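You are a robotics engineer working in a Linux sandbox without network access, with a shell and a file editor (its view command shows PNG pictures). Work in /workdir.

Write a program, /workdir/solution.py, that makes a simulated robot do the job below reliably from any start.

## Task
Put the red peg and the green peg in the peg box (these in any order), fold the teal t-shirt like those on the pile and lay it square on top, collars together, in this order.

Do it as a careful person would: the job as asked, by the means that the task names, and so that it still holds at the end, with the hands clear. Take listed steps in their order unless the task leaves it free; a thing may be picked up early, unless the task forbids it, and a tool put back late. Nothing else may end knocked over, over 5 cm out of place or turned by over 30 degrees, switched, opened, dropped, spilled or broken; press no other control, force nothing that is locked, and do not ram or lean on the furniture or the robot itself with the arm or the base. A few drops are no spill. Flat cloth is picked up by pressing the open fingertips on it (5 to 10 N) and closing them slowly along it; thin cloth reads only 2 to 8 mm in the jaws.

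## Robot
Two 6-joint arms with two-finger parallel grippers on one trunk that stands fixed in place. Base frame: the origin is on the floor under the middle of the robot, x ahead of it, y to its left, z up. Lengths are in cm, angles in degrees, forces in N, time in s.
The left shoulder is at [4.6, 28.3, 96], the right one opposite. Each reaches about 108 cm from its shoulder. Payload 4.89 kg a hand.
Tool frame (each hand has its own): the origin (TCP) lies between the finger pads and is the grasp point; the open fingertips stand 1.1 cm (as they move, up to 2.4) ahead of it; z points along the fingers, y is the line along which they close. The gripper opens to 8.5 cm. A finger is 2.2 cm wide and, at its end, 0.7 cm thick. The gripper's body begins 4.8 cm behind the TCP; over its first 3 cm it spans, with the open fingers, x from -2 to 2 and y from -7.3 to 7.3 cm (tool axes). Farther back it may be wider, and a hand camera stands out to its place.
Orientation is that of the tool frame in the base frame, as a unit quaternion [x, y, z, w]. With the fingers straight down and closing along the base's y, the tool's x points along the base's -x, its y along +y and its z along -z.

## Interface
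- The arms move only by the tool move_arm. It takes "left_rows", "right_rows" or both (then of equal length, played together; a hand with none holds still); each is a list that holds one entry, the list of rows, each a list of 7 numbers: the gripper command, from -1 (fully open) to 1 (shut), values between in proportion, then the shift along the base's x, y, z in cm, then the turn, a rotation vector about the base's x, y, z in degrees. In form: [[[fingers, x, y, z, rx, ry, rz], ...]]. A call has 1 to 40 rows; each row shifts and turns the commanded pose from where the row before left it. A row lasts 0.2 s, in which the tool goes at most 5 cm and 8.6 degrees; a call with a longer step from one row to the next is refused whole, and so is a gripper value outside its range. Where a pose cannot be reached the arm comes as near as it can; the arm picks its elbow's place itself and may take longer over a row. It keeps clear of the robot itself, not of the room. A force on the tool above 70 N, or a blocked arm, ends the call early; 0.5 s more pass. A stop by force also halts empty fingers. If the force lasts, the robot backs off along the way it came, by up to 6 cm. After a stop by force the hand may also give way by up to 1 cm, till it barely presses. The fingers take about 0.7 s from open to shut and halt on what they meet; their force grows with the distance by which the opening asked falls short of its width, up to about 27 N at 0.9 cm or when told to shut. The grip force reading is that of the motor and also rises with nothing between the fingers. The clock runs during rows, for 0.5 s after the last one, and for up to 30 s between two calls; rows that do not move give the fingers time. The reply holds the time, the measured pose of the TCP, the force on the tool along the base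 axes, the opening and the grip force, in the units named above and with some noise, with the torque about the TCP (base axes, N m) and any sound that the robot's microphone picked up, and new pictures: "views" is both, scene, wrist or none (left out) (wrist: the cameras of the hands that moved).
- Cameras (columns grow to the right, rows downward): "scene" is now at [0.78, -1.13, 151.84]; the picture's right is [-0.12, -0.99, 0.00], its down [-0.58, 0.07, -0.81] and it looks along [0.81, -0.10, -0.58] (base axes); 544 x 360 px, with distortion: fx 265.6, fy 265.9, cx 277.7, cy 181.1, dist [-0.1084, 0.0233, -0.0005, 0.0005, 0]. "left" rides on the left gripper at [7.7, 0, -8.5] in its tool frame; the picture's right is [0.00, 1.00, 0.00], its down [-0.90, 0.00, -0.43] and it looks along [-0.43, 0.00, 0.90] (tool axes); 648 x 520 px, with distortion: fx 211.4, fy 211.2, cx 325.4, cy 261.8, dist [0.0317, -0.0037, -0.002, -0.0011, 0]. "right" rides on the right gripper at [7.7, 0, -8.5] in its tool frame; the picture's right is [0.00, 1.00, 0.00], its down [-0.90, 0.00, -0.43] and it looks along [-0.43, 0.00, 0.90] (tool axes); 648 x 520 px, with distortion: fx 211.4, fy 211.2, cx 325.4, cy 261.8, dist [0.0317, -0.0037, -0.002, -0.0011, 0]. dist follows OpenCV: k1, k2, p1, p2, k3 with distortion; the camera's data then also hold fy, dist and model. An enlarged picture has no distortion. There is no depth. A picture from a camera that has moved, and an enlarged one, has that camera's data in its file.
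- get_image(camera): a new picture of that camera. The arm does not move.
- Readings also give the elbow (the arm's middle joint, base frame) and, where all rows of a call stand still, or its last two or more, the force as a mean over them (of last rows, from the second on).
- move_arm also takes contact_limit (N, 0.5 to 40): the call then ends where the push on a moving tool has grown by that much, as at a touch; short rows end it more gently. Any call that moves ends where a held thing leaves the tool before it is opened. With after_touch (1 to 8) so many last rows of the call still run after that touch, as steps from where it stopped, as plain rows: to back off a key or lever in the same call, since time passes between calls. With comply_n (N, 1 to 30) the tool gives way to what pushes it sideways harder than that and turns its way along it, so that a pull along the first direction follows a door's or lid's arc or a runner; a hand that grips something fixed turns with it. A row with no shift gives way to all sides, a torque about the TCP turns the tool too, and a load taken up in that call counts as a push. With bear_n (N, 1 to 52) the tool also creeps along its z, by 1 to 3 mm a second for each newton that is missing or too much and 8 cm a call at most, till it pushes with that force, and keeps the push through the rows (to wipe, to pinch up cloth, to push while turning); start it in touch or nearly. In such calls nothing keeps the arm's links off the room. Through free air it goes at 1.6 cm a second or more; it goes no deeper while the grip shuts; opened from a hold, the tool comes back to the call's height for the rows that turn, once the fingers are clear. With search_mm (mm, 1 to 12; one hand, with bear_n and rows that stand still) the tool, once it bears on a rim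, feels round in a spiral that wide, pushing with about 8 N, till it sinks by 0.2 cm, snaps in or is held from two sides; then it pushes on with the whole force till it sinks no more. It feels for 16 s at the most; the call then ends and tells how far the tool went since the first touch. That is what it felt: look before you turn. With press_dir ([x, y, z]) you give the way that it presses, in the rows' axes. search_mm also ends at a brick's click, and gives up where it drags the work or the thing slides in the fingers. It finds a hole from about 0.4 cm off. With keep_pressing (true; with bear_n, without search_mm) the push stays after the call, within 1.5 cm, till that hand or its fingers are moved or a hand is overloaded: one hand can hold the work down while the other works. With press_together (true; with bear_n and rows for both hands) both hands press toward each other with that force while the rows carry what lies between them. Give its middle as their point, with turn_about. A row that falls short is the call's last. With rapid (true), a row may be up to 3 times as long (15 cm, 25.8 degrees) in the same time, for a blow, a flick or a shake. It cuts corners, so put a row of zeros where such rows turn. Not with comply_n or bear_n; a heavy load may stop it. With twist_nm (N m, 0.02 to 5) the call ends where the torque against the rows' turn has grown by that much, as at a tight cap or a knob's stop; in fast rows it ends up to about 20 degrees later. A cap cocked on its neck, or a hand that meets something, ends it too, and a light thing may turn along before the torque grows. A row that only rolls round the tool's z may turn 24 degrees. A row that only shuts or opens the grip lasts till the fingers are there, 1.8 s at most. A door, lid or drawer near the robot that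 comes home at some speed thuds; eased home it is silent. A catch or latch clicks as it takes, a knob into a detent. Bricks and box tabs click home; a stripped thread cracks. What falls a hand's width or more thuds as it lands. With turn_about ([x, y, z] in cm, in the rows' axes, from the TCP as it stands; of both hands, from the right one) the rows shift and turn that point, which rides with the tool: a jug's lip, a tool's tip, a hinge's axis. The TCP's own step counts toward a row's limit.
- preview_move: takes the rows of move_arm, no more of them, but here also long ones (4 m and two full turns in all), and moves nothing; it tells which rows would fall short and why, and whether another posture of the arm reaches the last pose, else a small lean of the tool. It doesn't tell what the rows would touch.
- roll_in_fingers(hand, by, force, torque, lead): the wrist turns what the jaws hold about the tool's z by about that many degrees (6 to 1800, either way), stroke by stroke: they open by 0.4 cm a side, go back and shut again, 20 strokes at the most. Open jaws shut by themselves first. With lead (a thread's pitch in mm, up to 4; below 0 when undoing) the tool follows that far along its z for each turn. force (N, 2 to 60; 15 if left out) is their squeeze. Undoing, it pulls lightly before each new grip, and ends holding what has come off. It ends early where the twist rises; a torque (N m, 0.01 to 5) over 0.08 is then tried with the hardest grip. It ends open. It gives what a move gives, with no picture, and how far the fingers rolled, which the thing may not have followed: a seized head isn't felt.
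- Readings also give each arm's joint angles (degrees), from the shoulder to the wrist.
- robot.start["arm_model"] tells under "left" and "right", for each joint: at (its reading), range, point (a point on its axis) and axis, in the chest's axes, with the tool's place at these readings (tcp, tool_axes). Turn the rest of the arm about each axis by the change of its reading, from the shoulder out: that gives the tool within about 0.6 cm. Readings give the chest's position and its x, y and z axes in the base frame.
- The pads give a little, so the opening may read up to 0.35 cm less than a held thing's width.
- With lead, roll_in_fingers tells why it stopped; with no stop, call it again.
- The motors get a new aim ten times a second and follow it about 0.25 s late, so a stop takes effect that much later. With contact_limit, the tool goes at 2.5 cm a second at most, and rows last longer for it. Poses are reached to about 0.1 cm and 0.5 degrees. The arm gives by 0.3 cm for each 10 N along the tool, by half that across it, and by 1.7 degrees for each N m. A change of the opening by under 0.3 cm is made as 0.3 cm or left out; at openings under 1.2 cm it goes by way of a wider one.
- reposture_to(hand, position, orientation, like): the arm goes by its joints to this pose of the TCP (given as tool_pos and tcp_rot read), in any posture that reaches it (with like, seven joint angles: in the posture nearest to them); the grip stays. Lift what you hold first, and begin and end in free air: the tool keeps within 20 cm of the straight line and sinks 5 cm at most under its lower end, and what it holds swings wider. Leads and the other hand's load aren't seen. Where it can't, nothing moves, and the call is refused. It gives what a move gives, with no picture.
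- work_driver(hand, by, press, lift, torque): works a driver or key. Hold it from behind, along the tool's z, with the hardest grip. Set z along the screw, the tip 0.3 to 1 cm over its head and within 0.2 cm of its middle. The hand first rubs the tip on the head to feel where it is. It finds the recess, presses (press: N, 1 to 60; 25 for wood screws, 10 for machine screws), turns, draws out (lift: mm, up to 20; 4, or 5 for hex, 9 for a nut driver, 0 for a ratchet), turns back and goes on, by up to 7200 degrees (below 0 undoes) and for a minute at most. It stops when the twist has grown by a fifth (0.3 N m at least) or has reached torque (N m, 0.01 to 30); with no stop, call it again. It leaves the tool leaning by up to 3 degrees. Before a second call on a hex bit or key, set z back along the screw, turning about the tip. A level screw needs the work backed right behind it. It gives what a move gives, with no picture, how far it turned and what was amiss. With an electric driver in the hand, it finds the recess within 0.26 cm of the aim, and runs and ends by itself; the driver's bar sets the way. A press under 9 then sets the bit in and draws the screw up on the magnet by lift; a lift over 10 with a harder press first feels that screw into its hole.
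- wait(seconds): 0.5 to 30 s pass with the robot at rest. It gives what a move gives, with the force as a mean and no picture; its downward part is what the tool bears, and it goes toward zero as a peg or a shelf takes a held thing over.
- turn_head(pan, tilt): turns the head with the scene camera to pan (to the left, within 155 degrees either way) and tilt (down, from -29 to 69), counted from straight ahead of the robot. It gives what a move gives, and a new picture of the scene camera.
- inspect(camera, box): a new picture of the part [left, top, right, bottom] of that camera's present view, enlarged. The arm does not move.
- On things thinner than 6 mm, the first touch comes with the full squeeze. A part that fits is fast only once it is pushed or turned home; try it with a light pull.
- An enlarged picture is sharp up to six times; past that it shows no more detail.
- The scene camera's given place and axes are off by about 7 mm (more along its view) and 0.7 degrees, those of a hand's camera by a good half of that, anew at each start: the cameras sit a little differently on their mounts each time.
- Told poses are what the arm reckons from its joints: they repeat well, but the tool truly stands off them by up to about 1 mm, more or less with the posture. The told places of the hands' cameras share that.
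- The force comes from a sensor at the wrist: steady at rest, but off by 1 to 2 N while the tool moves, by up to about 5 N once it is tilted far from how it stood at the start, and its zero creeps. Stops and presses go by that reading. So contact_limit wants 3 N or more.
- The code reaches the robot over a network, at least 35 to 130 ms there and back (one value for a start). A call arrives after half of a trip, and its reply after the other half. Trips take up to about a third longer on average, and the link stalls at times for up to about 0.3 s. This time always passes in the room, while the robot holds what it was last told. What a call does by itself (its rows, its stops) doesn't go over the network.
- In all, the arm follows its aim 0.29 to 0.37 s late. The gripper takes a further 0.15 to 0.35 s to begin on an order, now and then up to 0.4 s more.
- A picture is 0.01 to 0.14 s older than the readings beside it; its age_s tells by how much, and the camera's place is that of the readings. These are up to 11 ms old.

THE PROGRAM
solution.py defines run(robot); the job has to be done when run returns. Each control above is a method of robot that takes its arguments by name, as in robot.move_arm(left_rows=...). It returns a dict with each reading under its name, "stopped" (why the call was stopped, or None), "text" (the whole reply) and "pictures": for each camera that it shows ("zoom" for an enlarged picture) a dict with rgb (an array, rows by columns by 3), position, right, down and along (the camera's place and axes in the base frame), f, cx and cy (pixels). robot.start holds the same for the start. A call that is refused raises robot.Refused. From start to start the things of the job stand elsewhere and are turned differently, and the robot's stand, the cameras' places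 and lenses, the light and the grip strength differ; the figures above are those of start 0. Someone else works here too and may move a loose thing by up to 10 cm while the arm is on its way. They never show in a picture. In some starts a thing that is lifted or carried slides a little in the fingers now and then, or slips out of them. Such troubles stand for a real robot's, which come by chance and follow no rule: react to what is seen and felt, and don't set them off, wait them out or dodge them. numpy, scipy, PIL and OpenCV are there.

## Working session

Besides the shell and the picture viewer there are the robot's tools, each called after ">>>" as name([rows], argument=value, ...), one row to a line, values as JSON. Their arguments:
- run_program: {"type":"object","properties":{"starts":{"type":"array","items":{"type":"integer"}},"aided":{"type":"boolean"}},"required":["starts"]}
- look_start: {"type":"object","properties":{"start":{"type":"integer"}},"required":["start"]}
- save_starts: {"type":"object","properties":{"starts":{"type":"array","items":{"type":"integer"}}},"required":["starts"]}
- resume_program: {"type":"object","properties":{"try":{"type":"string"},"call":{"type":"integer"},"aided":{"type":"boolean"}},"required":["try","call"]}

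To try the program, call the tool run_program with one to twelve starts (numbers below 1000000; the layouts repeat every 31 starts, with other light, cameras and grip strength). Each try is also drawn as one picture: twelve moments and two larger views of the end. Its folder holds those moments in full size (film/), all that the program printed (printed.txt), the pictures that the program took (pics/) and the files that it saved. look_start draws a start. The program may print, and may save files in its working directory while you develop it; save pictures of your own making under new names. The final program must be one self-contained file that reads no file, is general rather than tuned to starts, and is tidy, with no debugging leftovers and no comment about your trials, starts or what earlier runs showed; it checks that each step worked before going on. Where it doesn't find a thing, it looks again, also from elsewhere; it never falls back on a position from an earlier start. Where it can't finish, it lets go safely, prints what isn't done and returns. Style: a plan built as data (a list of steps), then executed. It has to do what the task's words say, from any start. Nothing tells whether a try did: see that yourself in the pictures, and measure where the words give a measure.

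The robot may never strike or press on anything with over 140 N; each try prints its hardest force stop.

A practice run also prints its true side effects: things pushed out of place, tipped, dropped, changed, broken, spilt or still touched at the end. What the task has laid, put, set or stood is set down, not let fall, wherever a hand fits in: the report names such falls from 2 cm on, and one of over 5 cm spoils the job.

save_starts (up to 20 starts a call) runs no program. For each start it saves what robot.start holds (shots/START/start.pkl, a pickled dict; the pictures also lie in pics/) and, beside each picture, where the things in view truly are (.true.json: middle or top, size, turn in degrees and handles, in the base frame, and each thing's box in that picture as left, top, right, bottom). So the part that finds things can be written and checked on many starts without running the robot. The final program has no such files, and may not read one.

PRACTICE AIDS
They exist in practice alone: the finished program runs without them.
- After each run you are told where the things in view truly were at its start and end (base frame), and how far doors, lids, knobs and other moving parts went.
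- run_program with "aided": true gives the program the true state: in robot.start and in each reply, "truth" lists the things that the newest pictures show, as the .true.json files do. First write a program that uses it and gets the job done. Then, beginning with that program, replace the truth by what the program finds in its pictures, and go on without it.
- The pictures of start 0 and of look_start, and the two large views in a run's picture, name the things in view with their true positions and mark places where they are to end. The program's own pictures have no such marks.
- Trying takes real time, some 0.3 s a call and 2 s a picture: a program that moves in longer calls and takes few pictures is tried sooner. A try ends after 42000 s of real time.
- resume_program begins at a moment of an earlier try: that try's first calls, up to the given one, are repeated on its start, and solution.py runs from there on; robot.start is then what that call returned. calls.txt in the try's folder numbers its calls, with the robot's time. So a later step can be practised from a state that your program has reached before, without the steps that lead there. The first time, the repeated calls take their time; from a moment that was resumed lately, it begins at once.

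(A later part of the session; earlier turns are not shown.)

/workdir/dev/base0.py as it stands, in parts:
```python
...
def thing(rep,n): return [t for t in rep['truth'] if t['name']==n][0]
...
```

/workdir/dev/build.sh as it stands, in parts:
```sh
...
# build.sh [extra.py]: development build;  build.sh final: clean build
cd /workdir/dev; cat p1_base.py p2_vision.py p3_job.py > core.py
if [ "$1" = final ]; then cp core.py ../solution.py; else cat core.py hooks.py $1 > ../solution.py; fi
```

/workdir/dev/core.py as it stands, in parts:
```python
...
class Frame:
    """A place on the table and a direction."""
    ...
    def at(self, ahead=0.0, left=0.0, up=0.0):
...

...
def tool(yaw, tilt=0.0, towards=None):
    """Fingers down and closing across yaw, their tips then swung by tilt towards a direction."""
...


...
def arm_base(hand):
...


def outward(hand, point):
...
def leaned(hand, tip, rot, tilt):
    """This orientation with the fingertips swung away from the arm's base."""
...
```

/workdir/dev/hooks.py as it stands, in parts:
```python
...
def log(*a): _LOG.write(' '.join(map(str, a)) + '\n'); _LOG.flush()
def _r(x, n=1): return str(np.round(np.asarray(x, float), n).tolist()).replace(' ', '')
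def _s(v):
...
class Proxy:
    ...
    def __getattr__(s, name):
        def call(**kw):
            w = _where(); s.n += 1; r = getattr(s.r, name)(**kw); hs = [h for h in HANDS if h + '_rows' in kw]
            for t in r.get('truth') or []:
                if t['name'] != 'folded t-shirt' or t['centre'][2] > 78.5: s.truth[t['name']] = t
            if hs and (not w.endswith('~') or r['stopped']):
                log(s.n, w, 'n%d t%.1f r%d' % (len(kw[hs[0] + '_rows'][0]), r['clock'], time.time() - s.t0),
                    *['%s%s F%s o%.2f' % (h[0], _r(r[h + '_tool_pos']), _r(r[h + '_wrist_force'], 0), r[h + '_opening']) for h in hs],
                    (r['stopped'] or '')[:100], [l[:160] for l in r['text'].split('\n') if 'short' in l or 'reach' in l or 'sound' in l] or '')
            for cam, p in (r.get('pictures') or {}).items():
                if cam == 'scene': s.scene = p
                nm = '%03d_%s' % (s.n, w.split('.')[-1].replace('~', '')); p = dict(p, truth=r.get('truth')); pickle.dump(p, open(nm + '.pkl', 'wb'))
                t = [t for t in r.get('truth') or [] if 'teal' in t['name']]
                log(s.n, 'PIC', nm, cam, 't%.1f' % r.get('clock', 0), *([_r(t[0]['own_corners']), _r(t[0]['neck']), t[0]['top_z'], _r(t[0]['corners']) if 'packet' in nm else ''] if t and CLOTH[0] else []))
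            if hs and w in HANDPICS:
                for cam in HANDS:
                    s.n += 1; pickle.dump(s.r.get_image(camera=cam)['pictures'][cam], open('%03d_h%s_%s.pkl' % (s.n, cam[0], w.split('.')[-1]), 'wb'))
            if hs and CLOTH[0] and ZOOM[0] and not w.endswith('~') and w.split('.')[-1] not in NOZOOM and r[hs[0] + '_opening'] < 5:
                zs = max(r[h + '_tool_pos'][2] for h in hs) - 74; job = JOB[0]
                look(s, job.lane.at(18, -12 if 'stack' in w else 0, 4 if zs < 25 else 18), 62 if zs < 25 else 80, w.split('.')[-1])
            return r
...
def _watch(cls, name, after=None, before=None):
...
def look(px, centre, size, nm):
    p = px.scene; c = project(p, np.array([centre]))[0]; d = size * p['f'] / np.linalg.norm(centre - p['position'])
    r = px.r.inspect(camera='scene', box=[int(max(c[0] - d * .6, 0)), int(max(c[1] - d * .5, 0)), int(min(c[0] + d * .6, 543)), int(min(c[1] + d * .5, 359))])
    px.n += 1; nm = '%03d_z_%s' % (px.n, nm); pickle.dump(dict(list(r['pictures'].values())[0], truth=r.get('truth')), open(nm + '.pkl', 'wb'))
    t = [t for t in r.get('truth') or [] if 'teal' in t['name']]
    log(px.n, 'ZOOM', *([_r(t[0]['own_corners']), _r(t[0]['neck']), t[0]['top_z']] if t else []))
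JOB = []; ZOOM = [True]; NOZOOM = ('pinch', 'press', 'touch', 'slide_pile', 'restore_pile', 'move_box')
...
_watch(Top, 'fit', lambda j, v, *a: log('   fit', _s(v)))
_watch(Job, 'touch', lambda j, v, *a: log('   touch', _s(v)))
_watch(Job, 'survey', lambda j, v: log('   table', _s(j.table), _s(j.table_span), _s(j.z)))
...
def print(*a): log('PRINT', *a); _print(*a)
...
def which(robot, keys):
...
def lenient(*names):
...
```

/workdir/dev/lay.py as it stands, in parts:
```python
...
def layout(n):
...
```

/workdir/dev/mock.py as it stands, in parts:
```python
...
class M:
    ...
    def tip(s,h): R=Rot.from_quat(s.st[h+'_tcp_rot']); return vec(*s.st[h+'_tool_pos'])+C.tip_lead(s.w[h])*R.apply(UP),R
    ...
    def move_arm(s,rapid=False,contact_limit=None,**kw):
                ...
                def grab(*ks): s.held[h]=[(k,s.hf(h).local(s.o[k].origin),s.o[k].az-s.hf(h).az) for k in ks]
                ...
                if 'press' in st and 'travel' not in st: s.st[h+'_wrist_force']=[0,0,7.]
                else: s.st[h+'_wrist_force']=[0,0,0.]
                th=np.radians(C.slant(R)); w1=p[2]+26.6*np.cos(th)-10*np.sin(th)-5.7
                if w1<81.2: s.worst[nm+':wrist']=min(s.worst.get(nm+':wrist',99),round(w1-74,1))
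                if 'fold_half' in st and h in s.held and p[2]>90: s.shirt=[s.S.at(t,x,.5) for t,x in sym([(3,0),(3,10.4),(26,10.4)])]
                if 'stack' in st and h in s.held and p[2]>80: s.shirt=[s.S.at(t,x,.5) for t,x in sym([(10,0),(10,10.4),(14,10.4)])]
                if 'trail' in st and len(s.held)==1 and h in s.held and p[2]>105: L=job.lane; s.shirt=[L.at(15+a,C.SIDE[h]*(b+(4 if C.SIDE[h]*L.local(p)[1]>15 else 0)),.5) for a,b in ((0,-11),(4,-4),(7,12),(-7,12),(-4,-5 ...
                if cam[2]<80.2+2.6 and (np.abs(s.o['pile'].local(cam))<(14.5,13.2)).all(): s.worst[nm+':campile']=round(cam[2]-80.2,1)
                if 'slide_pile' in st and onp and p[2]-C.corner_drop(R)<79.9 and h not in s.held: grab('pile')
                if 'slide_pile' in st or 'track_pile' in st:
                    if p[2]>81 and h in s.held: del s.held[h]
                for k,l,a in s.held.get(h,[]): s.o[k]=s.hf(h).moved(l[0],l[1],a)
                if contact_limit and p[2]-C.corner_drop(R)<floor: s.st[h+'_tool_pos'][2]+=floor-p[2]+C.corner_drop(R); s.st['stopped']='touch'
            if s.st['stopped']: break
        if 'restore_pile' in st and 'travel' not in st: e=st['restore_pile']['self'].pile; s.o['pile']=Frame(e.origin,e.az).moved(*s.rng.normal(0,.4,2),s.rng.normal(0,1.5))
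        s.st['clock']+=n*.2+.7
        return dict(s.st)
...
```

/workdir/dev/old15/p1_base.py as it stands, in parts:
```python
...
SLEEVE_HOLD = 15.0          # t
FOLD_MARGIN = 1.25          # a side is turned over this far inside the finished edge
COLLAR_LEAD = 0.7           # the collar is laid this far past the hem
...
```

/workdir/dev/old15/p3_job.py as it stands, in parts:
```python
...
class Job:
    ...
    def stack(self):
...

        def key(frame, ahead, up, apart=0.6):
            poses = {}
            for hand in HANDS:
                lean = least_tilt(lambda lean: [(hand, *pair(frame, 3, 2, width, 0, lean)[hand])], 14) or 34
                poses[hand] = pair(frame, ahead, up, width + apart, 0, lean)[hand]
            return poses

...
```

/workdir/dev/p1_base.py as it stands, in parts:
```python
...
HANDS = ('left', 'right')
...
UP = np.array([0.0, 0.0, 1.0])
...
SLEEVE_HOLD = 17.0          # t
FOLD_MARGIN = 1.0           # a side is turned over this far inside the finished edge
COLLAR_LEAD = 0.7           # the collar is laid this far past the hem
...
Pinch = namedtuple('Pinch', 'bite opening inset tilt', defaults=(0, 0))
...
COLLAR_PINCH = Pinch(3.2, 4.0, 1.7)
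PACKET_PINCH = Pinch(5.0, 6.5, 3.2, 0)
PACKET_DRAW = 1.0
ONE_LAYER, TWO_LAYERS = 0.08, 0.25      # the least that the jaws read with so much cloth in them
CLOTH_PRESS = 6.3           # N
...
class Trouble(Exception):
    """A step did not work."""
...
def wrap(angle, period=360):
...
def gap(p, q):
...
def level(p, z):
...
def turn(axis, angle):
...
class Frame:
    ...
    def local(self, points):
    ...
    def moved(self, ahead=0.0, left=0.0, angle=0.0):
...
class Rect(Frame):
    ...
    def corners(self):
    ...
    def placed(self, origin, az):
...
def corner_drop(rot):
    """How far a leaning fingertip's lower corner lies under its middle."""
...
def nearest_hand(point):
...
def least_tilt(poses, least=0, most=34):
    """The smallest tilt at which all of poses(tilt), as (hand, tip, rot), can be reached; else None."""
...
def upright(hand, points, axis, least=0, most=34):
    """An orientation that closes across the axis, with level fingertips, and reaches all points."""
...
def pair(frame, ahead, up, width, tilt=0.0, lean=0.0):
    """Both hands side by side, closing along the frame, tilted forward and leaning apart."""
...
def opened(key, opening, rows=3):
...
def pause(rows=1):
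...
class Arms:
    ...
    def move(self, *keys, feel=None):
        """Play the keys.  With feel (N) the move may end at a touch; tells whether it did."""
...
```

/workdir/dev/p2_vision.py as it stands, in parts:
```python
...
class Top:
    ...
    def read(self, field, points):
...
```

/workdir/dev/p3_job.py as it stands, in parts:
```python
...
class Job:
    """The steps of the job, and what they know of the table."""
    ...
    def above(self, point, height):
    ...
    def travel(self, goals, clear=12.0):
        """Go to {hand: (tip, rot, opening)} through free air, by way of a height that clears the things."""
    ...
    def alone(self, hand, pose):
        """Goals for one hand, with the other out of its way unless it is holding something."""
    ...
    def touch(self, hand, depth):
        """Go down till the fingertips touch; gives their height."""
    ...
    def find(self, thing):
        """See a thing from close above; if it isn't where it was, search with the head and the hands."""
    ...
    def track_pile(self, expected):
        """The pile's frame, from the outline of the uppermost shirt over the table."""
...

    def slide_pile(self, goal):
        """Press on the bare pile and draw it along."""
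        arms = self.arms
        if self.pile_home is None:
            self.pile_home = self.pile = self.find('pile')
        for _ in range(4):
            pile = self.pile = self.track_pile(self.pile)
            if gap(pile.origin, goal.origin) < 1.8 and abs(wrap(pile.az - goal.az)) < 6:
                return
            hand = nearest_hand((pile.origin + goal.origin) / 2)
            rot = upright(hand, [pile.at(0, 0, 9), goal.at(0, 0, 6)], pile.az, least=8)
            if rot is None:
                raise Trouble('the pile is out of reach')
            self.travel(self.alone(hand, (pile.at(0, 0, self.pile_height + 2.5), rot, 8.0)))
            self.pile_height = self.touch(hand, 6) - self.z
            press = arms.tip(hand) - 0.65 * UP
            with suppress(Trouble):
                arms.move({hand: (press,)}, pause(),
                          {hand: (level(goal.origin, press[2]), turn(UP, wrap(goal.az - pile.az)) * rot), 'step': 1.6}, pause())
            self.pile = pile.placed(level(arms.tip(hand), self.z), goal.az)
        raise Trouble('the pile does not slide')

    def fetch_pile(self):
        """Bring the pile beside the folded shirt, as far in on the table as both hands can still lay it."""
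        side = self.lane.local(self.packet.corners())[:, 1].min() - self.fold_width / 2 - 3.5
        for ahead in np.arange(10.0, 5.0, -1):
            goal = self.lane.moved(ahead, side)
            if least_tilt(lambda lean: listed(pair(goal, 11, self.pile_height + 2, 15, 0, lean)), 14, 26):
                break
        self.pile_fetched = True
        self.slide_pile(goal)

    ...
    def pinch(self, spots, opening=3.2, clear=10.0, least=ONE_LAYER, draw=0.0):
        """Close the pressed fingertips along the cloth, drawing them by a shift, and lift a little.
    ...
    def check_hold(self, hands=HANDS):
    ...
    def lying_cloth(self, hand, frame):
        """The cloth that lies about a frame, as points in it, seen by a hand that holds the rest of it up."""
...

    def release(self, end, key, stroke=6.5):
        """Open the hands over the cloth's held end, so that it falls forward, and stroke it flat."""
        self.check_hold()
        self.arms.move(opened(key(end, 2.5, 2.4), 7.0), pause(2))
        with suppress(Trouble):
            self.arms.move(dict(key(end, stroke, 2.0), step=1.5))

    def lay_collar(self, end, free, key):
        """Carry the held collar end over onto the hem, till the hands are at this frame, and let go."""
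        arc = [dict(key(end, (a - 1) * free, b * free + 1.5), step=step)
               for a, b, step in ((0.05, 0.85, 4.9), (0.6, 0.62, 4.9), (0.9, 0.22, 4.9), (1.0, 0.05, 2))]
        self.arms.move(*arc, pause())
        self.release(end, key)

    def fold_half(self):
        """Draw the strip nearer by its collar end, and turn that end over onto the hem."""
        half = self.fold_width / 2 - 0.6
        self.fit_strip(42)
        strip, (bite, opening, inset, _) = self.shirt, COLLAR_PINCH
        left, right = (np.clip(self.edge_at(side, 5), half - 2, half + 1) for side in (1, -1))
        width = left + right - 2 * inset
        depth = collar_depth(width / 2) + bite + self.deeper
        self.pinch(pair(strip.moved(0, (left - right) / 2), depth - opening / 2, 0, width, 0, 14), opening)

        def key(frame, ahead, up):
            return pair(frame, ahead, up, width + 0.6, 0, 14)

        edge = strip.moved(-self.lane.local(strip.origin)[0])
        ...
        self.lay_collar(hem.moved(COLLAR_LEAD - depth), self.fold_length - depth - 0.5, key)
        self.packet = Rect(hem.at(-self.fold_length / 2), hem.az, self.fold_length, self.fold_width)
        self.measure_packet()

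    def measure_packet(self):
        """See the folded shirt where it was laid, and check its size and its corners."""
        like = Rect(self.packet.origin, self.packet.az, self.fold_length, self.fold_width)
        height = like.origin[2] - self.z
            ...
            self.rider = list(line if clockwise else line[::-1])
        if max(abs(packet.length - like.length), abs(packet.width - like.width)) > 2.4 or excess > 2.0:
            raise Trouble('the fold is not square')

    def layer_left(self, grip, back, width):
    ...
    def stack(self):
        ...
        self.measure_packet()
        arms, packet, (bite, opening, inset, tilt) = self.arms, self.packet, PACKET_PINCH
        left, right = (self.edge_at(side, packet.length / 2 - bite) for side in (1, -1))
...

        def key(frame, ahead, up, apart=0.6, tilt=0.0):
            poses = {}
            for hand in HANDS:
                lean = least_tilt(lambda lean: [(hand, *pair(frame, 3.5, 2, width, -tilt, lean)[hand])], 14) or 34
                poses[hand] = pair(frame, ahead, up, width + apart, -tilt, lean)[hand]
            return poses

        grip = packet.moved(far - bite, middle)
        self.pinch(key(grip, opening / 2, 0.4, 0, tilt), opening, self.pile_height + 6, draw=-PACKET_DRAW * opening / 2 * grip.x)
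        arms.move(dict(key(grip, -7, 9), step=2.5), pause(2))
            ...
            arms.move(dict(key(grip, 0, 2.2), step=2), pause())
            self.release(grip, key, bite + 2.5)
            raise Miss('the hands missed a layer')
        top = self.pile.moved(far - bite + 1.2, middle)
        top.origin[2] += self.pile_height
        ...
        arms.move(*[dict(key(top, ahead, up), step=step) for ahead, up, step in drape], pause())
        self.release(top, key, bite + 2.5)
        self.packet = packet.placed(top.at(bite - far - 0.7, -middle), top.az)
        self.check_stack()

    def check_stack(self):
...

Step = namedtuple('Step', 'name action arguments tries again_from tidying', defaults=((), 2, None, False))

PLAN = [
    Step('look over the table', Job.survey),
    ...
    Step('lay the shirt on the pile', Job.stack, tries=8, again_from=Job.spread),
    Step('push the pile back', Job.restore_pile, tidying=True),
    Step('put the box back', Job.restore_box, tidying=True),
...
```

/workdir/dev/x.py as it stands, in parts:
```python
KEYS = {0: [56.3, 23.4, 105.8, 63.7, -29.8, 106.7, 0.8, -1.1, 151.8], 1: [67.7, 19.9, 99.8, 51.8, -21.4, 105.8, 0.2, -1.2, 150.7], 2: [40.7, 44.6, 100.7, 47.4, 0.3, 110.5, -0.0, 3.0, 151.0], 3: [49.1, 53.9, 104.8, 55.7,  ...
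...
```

View /workdir/tmp/a.png

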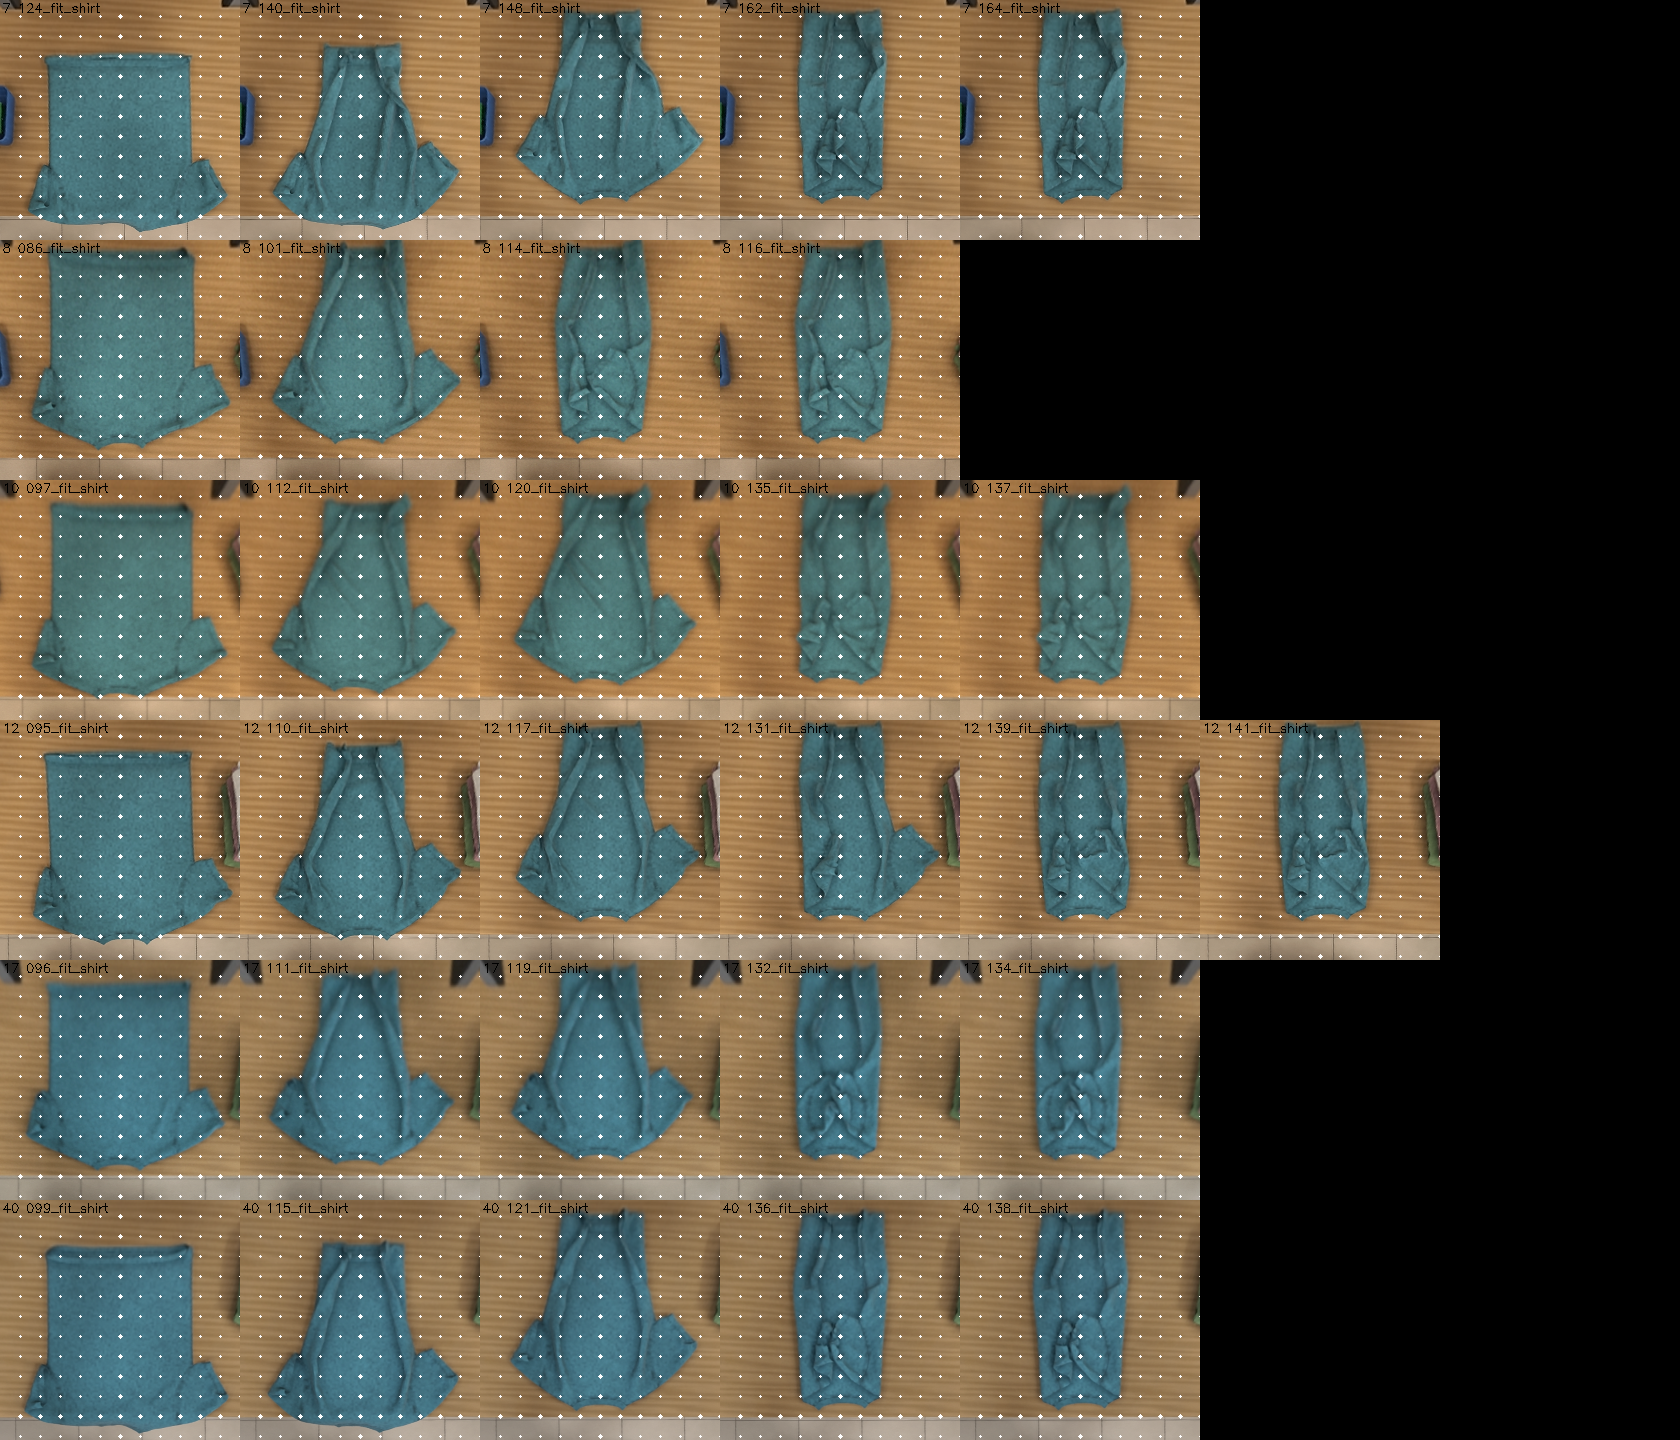

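```bash
cd /workdir/dev; mkdir -p old17; cp p1_base.py p2_vision.py p3_job.py hooks.py v1.py old17/
python3 - <<'E'
a=open('p1_base.py').read(); j=open('p3_job.py').read(); h=open('hooks.py').read()
def sub(s,old,new,n=1):
    assert s.count(old)==n,(old,s.count(old)); return s.replace(old,new)
a=sub(a,"FOLD_MARGIN = 1.0 ","FOLD_MARGIN = 1.2 ")
a=sub(a,"PACKET_PINCH = Pinch(5.0, 6.5, 3.2, 0)\nPACKET_DRAW = 1.0\n","""PACKET_PINCH = Pinch(5.0, 6.5, 3.2)
# Letting go of a held end: the opening, then how far on and at what height the fingers tip it over.
Release = namedtuple('Release', 'opening ahead up')
COLLAR_RELEASE = Release(7.0, 6.5, 2.0)
PACKET_RELEASE = Release(5.5, 5.0, 4.0)
""")
old=j[j.index("    def slide_pile(self, goal):"):j.index("    def fetch_pile(self):")]
new='''    def drag(self, thing, goal, height):
        """Press on the middle of a flat thing and draw it to a frame; gives the height at which it was felt."""
        arms, hand = self.arms, nearest_hand((thing.origin + goal.origin) / 2)
        rot = upright(hand, [self.above(thing.origin, height + 3), self.above(goal.origin, height)], thing.az, least=8)
        if rot is None:
            raise Trouble('the pile is out of reach')
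        self.travel(self.alone(hand, (self.above(thing.origin, height + 2.5), rot, 8.0)))
        felt = self.touch(hand, 7) - self.z
        press = arms.tip(hand) - 0.65 * UP
        with suppress(Trouble):
            arms.move({hand: (press,)}, pause(),
                      {hand: (level(goal.origin, press[2]), turn(UP, wrap(goal.az - thing.az)) * rot), 'step': 1.6}, pause())
        return felt

    def slide_pile(self, goal):
        """Draw the bare pile to a frame."""
        if self.pile_home is None:
            self.pile_home = self.pile = self.find('pile')
        for attempt in range(4):
            pile = self.pile = self.track_pile(self.pile)
            if gap(pile.origin, goal.origin) < 2.0 + 0.4 * attempt and abs(wrap(pile.az - goal.az)) < 6 + 3 * attempt:
                return
            self.pile_height = self.drag(pile, goal, self.pile_height)
            self.pile = pile.placed(goal.origin, goal.az)
        raise Trouble('the pile does not slide')

'''
j=j.replace(old,new)
old=j[j.index("    def release(self, end, key, stroke=6.5):"):j.index("    def lay_collar(")]
new='''    def release(self, end, key, way):
        """Open the hands over the cloth's held end and tip it forward."""
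        self.check_hold()
        self.arms.move(opened(key(end, way.opening / 2 - 1, 2.4), way.opening), pause(2))
        with suppress(Trouble):
            self.arms.move(dict(key(end, way.ahead, way.up), step=1.5))

'''
j=j.replace(old,new)
j=sub(j,"        self.release(end, key)\n","        self.release(end, key, COLLAR_RELEASE)\n")
j=sub(j,"self.release(grip, key, bite + 2.5)","self.release(grip, key, PACKET_RELEASE)")
j=sub(j,"self.release(top, key, bite + 2.5)","self.release(top, key, PACKET_RELEASE)")
j=sub(j,'''self.fold_length, self.fold_width)
        self.measure_packet()

    def measure_packet(self):
        """See the folded shirt where it was laid, and check its size and its corners."""''','''self.fold_length, self.fold_width)
        if not self.measure_packet():
            raise Trouble('the fold is not neat')

    def measure_packet(self):
        """See the folded shirt where it was laid; tells whether it has the right size, with nothing sticking out."""''')
j=sub(j,'''        if max(abs(packet.length - like.length), abs(packet.width - like.width)) > 2.4 or excess > 2.0:
            raise Trouble('the fold is not square')
''','''        return max(abs(packet.length - like.length), abs(packet.width - like.width)) < 2.5 and excess < 2.0
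''')
j=sub(j,"(bite, opening, inset, tilt) = self.arms, self.packet, PACKET_PINCH","(bite, opening, inset, _) = self.arms, self.packet, PACKET_PINCH")
j=sub(j,'''        def key(frame, ahead, up, apart=0.6, tilt=0.0):
            poses = {}
            for hand in HANDS:
                lean = least_tilt(lambda lean: [(hand, *pair(frame, 3.5, 2, width, -tilt, lean)[hand])], 14) or 34
                poses[hand] = pair(frame, ahead, up, width + apart, -tilt, lean)[hand]
''','''        def key(frame, ahead, up, apart=0.6):
            poses = {}
            for hand in HANDS:
                lean = least_tilt(lambda lean: [(hand, *pair(frame, 3.5, 2, width, 0, lean)[hand])], 14) or 34
                poses[hand] = pair(frame, ahead, up, width + apart, 0, lean)[hand]
''')
j=sub(j,"self.pinch(key(grip, opening / 2, 0.4, 0, tilt), opening, self.pile_height + 6, draw=-PACKET_DRAW * opening / 2 * grip.x)","self.pinch(key(grip, opening / 2, 0.4, 0), opening, self.pile_height + 6, draw=-opening / 2 * grip.x)")
j=sub(j,"top = self.pile.moved(far - bite + 1.2, middle)","top = self.pile.moved(far - bite + 1.2, middle + 0.4)")
old=j[j.index("        self.check_stack()\n"):j.index("\n\nStep = namedtuple")]
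new='''
    def square_up(self):
        """Slide the laid shirt on the pile till their edges agree."""
        wanted = self.pile.moved(0.5, 0, 1.5)
        for attempt in range(5):
            neat, packet = self.measure_packet(), self.packet
            square = packet.placed(level(wanted.origin, packet.origin[2]), wanted.az)
            if np.abs(wanted.local(packet.corners()) - wanted.local(square.corners())).max() < 1.2 + 0.2 * attempt:
                if not neat:
                    raise Trouble('the fold is not neat')
                return
            self.drag(packet, square, self.pile_height + 3)
            self.packet = square
        raise Trouble('the shirt is not square on the pile')
'''
j=j.replace(old,new)
j=sub(j,"    Step('push the pile back'","    Step('set it square', Job.square_up, tries=3, again_from=Job.spread),\n    Step('push the pile back'")
h=sub(h,"and r[hs[0] + '_opening'] < 5:","and (r[hs[0] + '_opening'] < 5 or w in ('stack.release', 'square_up.drag', 'trial.drag')):")
h=sub(h,"-12 if 'stack' in w else 0","-12 if 'stack' in w or 'drag' in w else 0")
h=sub(h,"_watch(Job, 'touch',","_watch(Job, 'drag', None, lambda j, *a: log('   drag', _s(a)))\n_watch(Job, 'touch',")
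h=sub(h,"    log(px.n, 'ZOOM', *([_r(t[0]['own_corners']), _r(t[0]['neck']), t[0]['top_z']] if t else []))","    log(px.n, 'ZOOM', *([_r(t[0]['own_corners']), _r(t[0]['neck']), t[0]['top_z']] if t else []), *([_r(x['centre'] + [x['yaw']]) for x in r.get('truth') or [] if 'folded' in x['name']] if 'drag' in nm or 'release' in nm else []))")
open('p1_base.py','w').write(a); open('p3_job.py','w').write(j); open('hooks.py','w').write(h)
E
cat > v1.py <<'E'
def trial(job, ahead, left, angle):
    goal = job.packet.moved(ahead, left, angle); log('   TRIAL', ahead, left, angle)
    job.drag(job.packet, goal, job.pile_height + 3); job.packet = job.packet.placed(goal.origin, goal.az)
def setup(robot):
    global PACKET_RELEASE
    HANDPICS[:] = ['stack.release']
    k = int(robot.start['left_tool_pos'][0] * 100 + 0.5) % 6
    n = which(robot, KEYS); order = [6, 14, 18, 20, 24, 11, n].index(n) % 6
    if order % 2: PACKET_RELEASE = Release(6.5, 6.5, 3.3)
    log('start', n, PACKET_RELEASE); lenient('fold_sleeves', 'square_up')
    spread, square, left, count = Job.spread, Job.square_up, Job.layer_left, Counter()
    def new_left(self, *a):
        real = left(self, *a); self.lying_cloth('right', self.packet) if real else 0
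        return real
    def new_square(self):
        square(self); trial(self, *[(3, 0, 0), (0, 2.2, 8), (-2.5, -1, -6)][order // 2]); square(self)
    def new_spread(self):
        count['spread'] += 1
        if count['spread'] > 2 or count['late']: raise SystemError('enough')
        spread(self); count['late'] = 1
    new_spread.__name__ = 'spread'; new_square.__name__ = 'square_up'
    Job.spread, Job.layer_left, Job.square_up = new_spread, new_left, new_square
E
cat k.py v1.py > x.py; ./build.sh x.py
python3 - <<'E'
m=open('mock.py').read()
m=m.replace("if 'slide_pile' in st and onp and p[2]-C.corner_drop(R)<79.9 and h not in s.held: grab('pile')","if 'slide_pile' in st and onp and p[2]-C.corner_drop(R)<79.9 and h not in s.held: grab('pile')")
open('mock.py','w').write(m)
E
./mockall.sh 6 14 18 20 24 11 22 29; tail -32 ../tmp/mock/log.txt | cut -c1-150
```

```text
6 t322 c135 F([62.5,-0.3],0) 43.20 (2 Done.| {} [0.0, 0.7]
11 t310 c124 F([62.6,-4.0],0) 41.70 (2 Done.| {} [0.0, 0.2]
14 t329 c135 F([67.5,3.7],-0) 36.70 (2 Done.| {} [0.0, 0.5]
18 t271 c111 F([62.6,0.5],0) 43.20 (24 Done.| {} [0.0, 0.9]
20 t269 c111 F([57.6,7.4],-0) 45.20 (2 Done.| {} [0.0, 0.5]
22 t245 c145 [] put the red peg in the box: the red peg does not get into the box|put the red peg in the box: the red peg does not get into the bo {} [0.0, 0.0]
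24 t273 c113 F([57.7,13.0],0) 42.20 (2 Done.| {} [0.0, 0.5]
29 t164 c68 F([48.4,33.0],45) 22.20 ( slide it fully onto the table: the shirt is out of reach|CRASH SystemError('enough')| {'lay_stretched:r': -14.7, 'look_at_lane~:r': -14.5, 'turn_over:l': -0.3} [18.7, 0.0]
   fit (F([30.1,15.5],46),0.14)
STEP turn the corners of its hem in call 91
   fold_in (1,44.20) edge 16.91
93 pinch.press n4 t148.1 r14 l[49.4,58.4,76.2] F[0.0,0.0,7.0] o3.70  
94 fold_in.pinch n8 t150.4 r14 l[49.4,58.4,78.0] F[0.0,0.0,0.0] o0.35  
95 fold_hem_corners.fold_in n12 t153.5 r14 l[58.4,49.7,77.3] F[0.0,0.0,0.0] o4.20  
96 ZOOM
   fold_in (-1,44.20) edge 16.85
98 pinch.press n4 t157.3 r14 l[72.3,36.2,76.2] F[0.0,0.0,7.0] o3.70  
99 fold_in.pinch n8 t159.6 r14 l[72.3,36.2,78.0] F[0.0,0.0,0.0] o0.35  
100 fold_hem_corners.fold_in n11 t162.5 r14 l[63.4,44.9,77.3] F[0.0,0.0,0.0] o4.20  
101 ZOOM
103 PIC 103_fit_shirt left t0.0
   mount None
STEP slide it fully onto the table call 103
PRINT slide it fully onto the table: the shirt is out of reach
STEP spread the shirt call 103
Traceback (most recent call last):
  File "/workdir/solution.py", line 1563, in _main
    try: _run(robot)
         ~~~~^^^^^^^
  File "/workdir/solution.py", line 1450, in run
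    step.action(job, *step.arguments)
    ~~~~~~~~~~~^^^^^^^^^^^^^^^^^^^^^^
  File "/workdir/solution.py", line 1559, in f
    return getattr(Job, st.action.__name__ if st.action.__name__ != 'f' else '', st.action)(job, *a)
           ~~~~~~~~~~~~~~~~~~~~~~~~~~~~~~~~~~~~~~~~~~~~~~~~~~~~~~~~~~~~~~~~~~~~~~~~~~~~~~~~^^^^^^^^^
  File "/workdir/solution.py", line 1600, in new_spread
    if count['spread'] > 2 or count['late']: raise SystemError('enough')
                                             ^^^^^^^^^^^^^^^^^^^^^^^^^^^
SystemError: enough
```

```bash
cd /workdir/dev; cat lay.py | head -40; python3 - <<'E'
import numpy as np
from lay import layout
from core import *
for n in (22,29,2,13,0):
    th,o,eu,ev,a=layout(n); T=Frame((*o,74),a)
    print(n,'origin',np.round(o,1),'az',a,'bases',[np.round(T.local(arm_base(h)),1).tolist() for h in HANDS])
    for k,t in th.items(): print('   ',k,np.round(T.local(np.array(t['centre'])),1),round(wrap(t.get('yaw',0)-a)))
E
grep -h "table F" ../runs/017*/log.txt; ls ../shots/22 ../shots/29; ls ../shots | tr '\n' ' '
```

```text
import json,numpy as np
def layout(n):
    th={}
    for c in ['left','right','scene']:
        for t in json.load(open(f'/workdir/shots/{n}/pics/000_{c}.true.json'))['things']:
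            if t['name']=='folded t-shirt' and t['centre'][2]<78.5: continue
            th[t['name']]=t
    if 'peg box' not in th and 'eid pegs' in th: t=th['eid pegs']; th['peg box']=dict(centre=t['top'],size=[11,13],yaw=t['yaw'])
    a={22:-45,29:45}.get(n%31,0); eu=np.array([np.cos(np.radians(a)),np.sin(np.radians(a))]); ev=np.array([-eu[1],eu[0]])
    o=np.array(th['teal t-shirt']['centre'][:2])-24.5*eu
    return th,o,eu,ev,a
def rect(c,sx,sy,yaw):
    a=np.radians(yaw); R=np.array([[np.cos(a),-np.sin(a)],[np.sin(a),np.cos(a)]])
    return np.array(c[:2])+np.array([[-1,-1],[1,-1],[1,1],[-1,1]])*[sx/2,sy/2]@R.T
HALF=[(0,2),(6.2,0),(14.3,3.5),(26.5,10),(21.5,20),(17,17.5),(17,43.3)]
OUT=np.array(HALF+[(-s,t) for s,t in HALF[::-1][:-1]])
if __name__=='__main__':
    import cv2
    tiles=[]
    for n in range(31):
        th,o,eu,ev,a=layout(n); T=lambda P:np.stack([(np.array(P)[...,:2]-o)@eu,(np.array(P)[...,:2]-o)@ev],-1)
        s=2.2; px=lambda q:np.stack([(55-q[...,1])*s,(55-q[...,0])*s],-1).round().astype(np.int32)
        im=np.full((150,250,3),255,np.uint8); im[:int(55*s)]=(190,215,235)
        for k,col in (('peg box',(255,0,0)),('folded t-shirt',(120,120,120))):
            if k in th: t=th[k]; cv2.fillPoly(im,[px(T(rect(t['centre'],*t['size'][:2],t['yaw'])))],col)
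        for k,col in (('red peg',(0,0,255)),('green peg',(0,160,0))):
            if k in th: t=th[k]; cv2.fillPoly(im,[px(T(rect(t['centre'],*t['size'][:2],t['yaw'])))],col)
        for y,col in ((42,(0,0,200)),(-42,(0,130,0))):
            c=px(T([6,y])); cv2.circle(im,tuple(int(x) for x in c),int(104*s),col,1)
        b=T(th['peg box']['centre']) if 'peg box' in th else [25,32]; p=T(th['folded t-shirt']['centre']) if 'folded t-shirt' in th else [25,-39]
        vc=(b[1]-7+p[1]+12)/2
        cv2.polylines(im,[px(np.stack([43.3-OUT[:,1],vc+OUT[:,0]],-1))],True,(150,150,0),1)
        cv2.polylines(im,[px(np.stack([OUT[:,1],vc+OUT[:,0]],-1))],True,(200,0,200),1)
        cv2.putText(im,f'{n} x0={o[0]:.0f} y={o[1]:.0f}',(2,145),0,.45,(0,0,0),1); im[:,-1]=0; im[-1]=0; tiles.append(im)
    tiles+=[tiles[0]*0]*5
    cv2.imwrite('/workdir/tmp/a.png',np.vstack([np.hstack(tiles[i:i+6]) for i in range(0,36,6)]))
22 origin [ 65.9 -21.8] az -45 bases [[-87.4, 2.8], [-28.0, -56.6]]
    red peg [ 7.9 19.3] 24
   table F([63.3,11.7],-0) [-67.2,63.7] 74.08
   table F([63.2,20.4],0) [-66.2,63.2] 74.10
   table F([58.4,16.3],0) [-67.7,63.3] 74.13
   table F([68.1,16.2],0) [-66.2,62.7] 74.08
   table F([68.3,-12.6],0) [-66.3,64.7] 74.10
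   table F([58.4,7.7],0) [-66.8,64.3] 74.11
../shots/22:
pics
start.pkl

../shots/29:
pics
start.pkl
0 1 10 11 12 128 13 14 15 159 16 17 18 19 2 20 21 22 23 24 25 26 27 28 29 3 30 35 4 5 6 66 7 8 9 97 Traceback (most recent call last):
  File "<stdin>", line 7, in <module>
KeyError: 'centre'
```

```bash
cd /workdir/dev; python3 - <<'E'
import numpy as np
from lay import layout
from core import *
for n in (22,29,2,13,0):
    th,o,eu,ev,a=layout(n); T=Frame((*o,74),a)
    print(n,'origin',np.round(o,1),'az',a,'bases',[np.round(T.local(arm_base(h)),1).tolist() for h in HANDS])
    for k,t in th.items():
        if 'centre' in t: print('   ',k,np.round(T.local(np.array(t['centre'])),1),round(wrap(t.get('yaw',0)-a)))
# reach table for layout 22 / 29
for n in (22,29):
    th,o,eu,ev,a=layout(n); T=Frame((*o,74),a); print(n)
    for ah in (50,45,40,35,30,25,20,15,10,5,0):
        row=''
        for l in range(60,-61,-8):
            p=T.at(ah,l,1); c=[]
            for h in HANDS:
                t=least_tilt(lambda t:[(h,p,leaned(h,p,tool(outward(h,p)),t))],most=44)
                c.append('--' if t is None else '%2d'%t)
            row+=' '+'/'.join(c)
        print('%2d'%ah,row)
    print('  ',''.join('%6d'%l for l in range(60,-61,-8)))
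E
cd /workdir; python3 -c "
import cv2,numpy as np
cv2.imwrite('tmp/a.png',np.hstack([cv2.resize(cv2.imread(f'shots/{n}/pics/000_scene.png'),None,fx=1.5,fy=1.5) for n in (22,29)]))"
```

```text
22 origin [ 65.9 -21.8] az -45 bases [[-87.4, 2.8], [-28.0, -56.6]]
    red peg [ 7.9 19.3] 24
    green peg [ 9.2 -9.7] -31
    teal t-shirt [24.5  0. ] 45
    folded t-shirt [ 31.  -39.5] -69
    peg box [15.  35.9] -123
29 origin [64.2 16.4] az 45 bases [[-23.0, 59.3], [-82.4, -0.1]]
    red peg [10.6 11.2] -26
    green peg [ 12.1 -22.6] 21
    teal t-shirt [24.5  0. ] -45
    peg box [27.1 37.1] -130
2 origin [57.  26.2] az 0 bases [[-51.0, 15.8], [-51.0, -68.2]]
    red peg [16.5 28.9] 8
    green peg [ 23.1 -21.9] -38
    teal t-shirt [24.5  0. ] 0
    peg box [31.4 27.4] -105
13 origin [ 62.  -28.8] az 0 bases [[-56.0, 70.8], [-56.0, -13.2]]
    red peg [10.7 17.8] 23
    green peg [ 21.8 -23.8] 2
    teal t-shirt [24.5  0. ] 0
    peg box [25.4 26.4] -117
0 origin [ 67.  -13.8] az 0 bases [[-61.0, 55.8], [-61.0, -28.2]]
    red peg [13.5 14.8] -10
    green peg [ 19.1 -20.3] -9
    teal t-shirt [24.5  0. ] 0
    peg box [25.2 38.2] -69
22
50  --/-- --/-- --/-- --/-- --/-- --/-- --/32 --/18 --/ 6 --/ 0 --/ 0 --/ 0 --/ 0 --/ 0 --/ 0 --/ 0
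45  --/-- --/-- --/-- --/-- --/-- --/40 --/22 --/ 8 --/ 0 --/ 0 --/ 0 --/ 0 --/ 0 --/ 0 --/ 0 --/ 0
40  --/-- --/-- --/-- --/-- --/-- --/28 --/12 --/ 0 --/ 0 --/ 0 --/ 0 --/ 0 --/ 0 --/ 0 --/ 0 --/ 0
35  --/-- --/-- --/-- --/-- --/38 --/18 --/ 4 --/ 0 --/ 0 --/ 0 --/ 0 --/ 0 --/ 0 --/ 0 --/ 0 --/ 0
30  --/-- --/-- --/-- --/-- --/28 --/12 --/ 0 --/ 0 --/ 0 --/ 0 --/ 0 --/ 0 --/ 0 --/ 0 --/ 0 --/ 0
25  --/-- --/-- --/-- --/44 --/20 --/ 4 --/ 0 --/ 0 --/ 0 --/ 0 --/ 0 --/ 0 --/ 0 --/ 0 --/ 0 --/ 0
20  --/-- --/-- --/-- --/34 --/14 --/ 0 --/ 0 --/ 0 --/ 0 --/ 0 --/ 0 --/ 0 --/ 0 --/ 0 --/ 0 --/ 0
15  --/-- --/-- --/-- --/26 38/ 8 32/ 0 28/ 0 28/ 0 28/ 0 30/ 0 36/ 0 44/ 0 --/ 0 --/ 0 --/ 0 --/ 0
10  --/-- --/-- 40/-- 28/20 22/ 4 18/ 0 16/ 0 14/ 0 14/ 0 16/ 0 20/ 0 26/ 0 36/ 0 --/ 0 --/ 0 --/ 0
 5  --/-- 34/-- 24/40 16/16 10/ 0  6/ 0  4/ 0  4/ 0  4/ 0  6/ 0  8/ 0 14/ 0 22/ 0 30/ 0 --/-- --/--
 0  34/-- 22/-- 12/34  6/12  0/ 0  0/ 0  0/ 0  0/ 0  0/ 0  0/ 0  0/ 0  4/ 0 10/-- 18/-- 30/-- --/--
       60    52    44    36    28    20    12     4    -4   -12   -20   -28   -36   -44   -52   -60
29
50   0/--  0/--  0/--  0/--  0/--  0/--  0/--  2/-- 12/-- 26/-- --/-- --/-- --/-- --/-- --/-- --/--
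45   0/--  0/--  0/--  0/--  0/--  0/--  0/--  0/--  4/-- 16/-- 34/-- --/-- --/-- --/-- --/-- --/--
40   0/--  0/--  0/--  0/--  0/--  0/--  0/--  0/--  0/--  8/-- 24/-- --/-- --/-- --/-- --/-- --/--
35   0/--  0/--  0/--  0/--  0/--  0/--  0/--  0/--  0/--  2/-- 16/-- 36/-- --/-- --/-- --/-- --/--
30   0/--  0/--  0/--  0/--  0/--  0/--  0/--  0/--  0/--  0/-- 10/-- 26/-- --/-- --/-- --/-- --/--
25   0/--  0/--  0/--  0/--  0/--  0/--  0/--  0/--  0/--  0/--  4/-- 20/-- 44/-- --/-- --/-- --/--
20   0/--  0/--  0/--  0/--  0/42  0/34  0/30  0/28  0/28  0/30  0/34 14/40 34/-- --/-- --/-- --/--
15   0/--  0/--  0/44  0/32  0/24  0/20  0/16  0/14  0/14  0/16  0/18  8/24 28/32 --/44 --/-- --/--
10  --/-- --/40  0/28  0/18  0/12  0/ 8  0/ 4  0/ 4  0/ 4  0/ 4  0/ 8  4/12 22/18 --/26 --/40 --/--
 5  --/40 --/26 --/16  0/ 8  0/ 2  0/ 0  0/ 0  0/ 0  0/ 0  0/ 0  0/ 0  2/ 2 18/ 8 --/16 --/24 --/40
 0  --/26 --/14 --/ 6 --/ 0  0/ 0  0/ 0  0/ 0  0/ 0  0/ 0  0/ 0  0/ 0  0/ 0 16/ 0 40/ 4 --/14 --/26
       60    52    44    36    28    20    12     4    -4   -12   -20   -28   -36   -44   -52   -60
```

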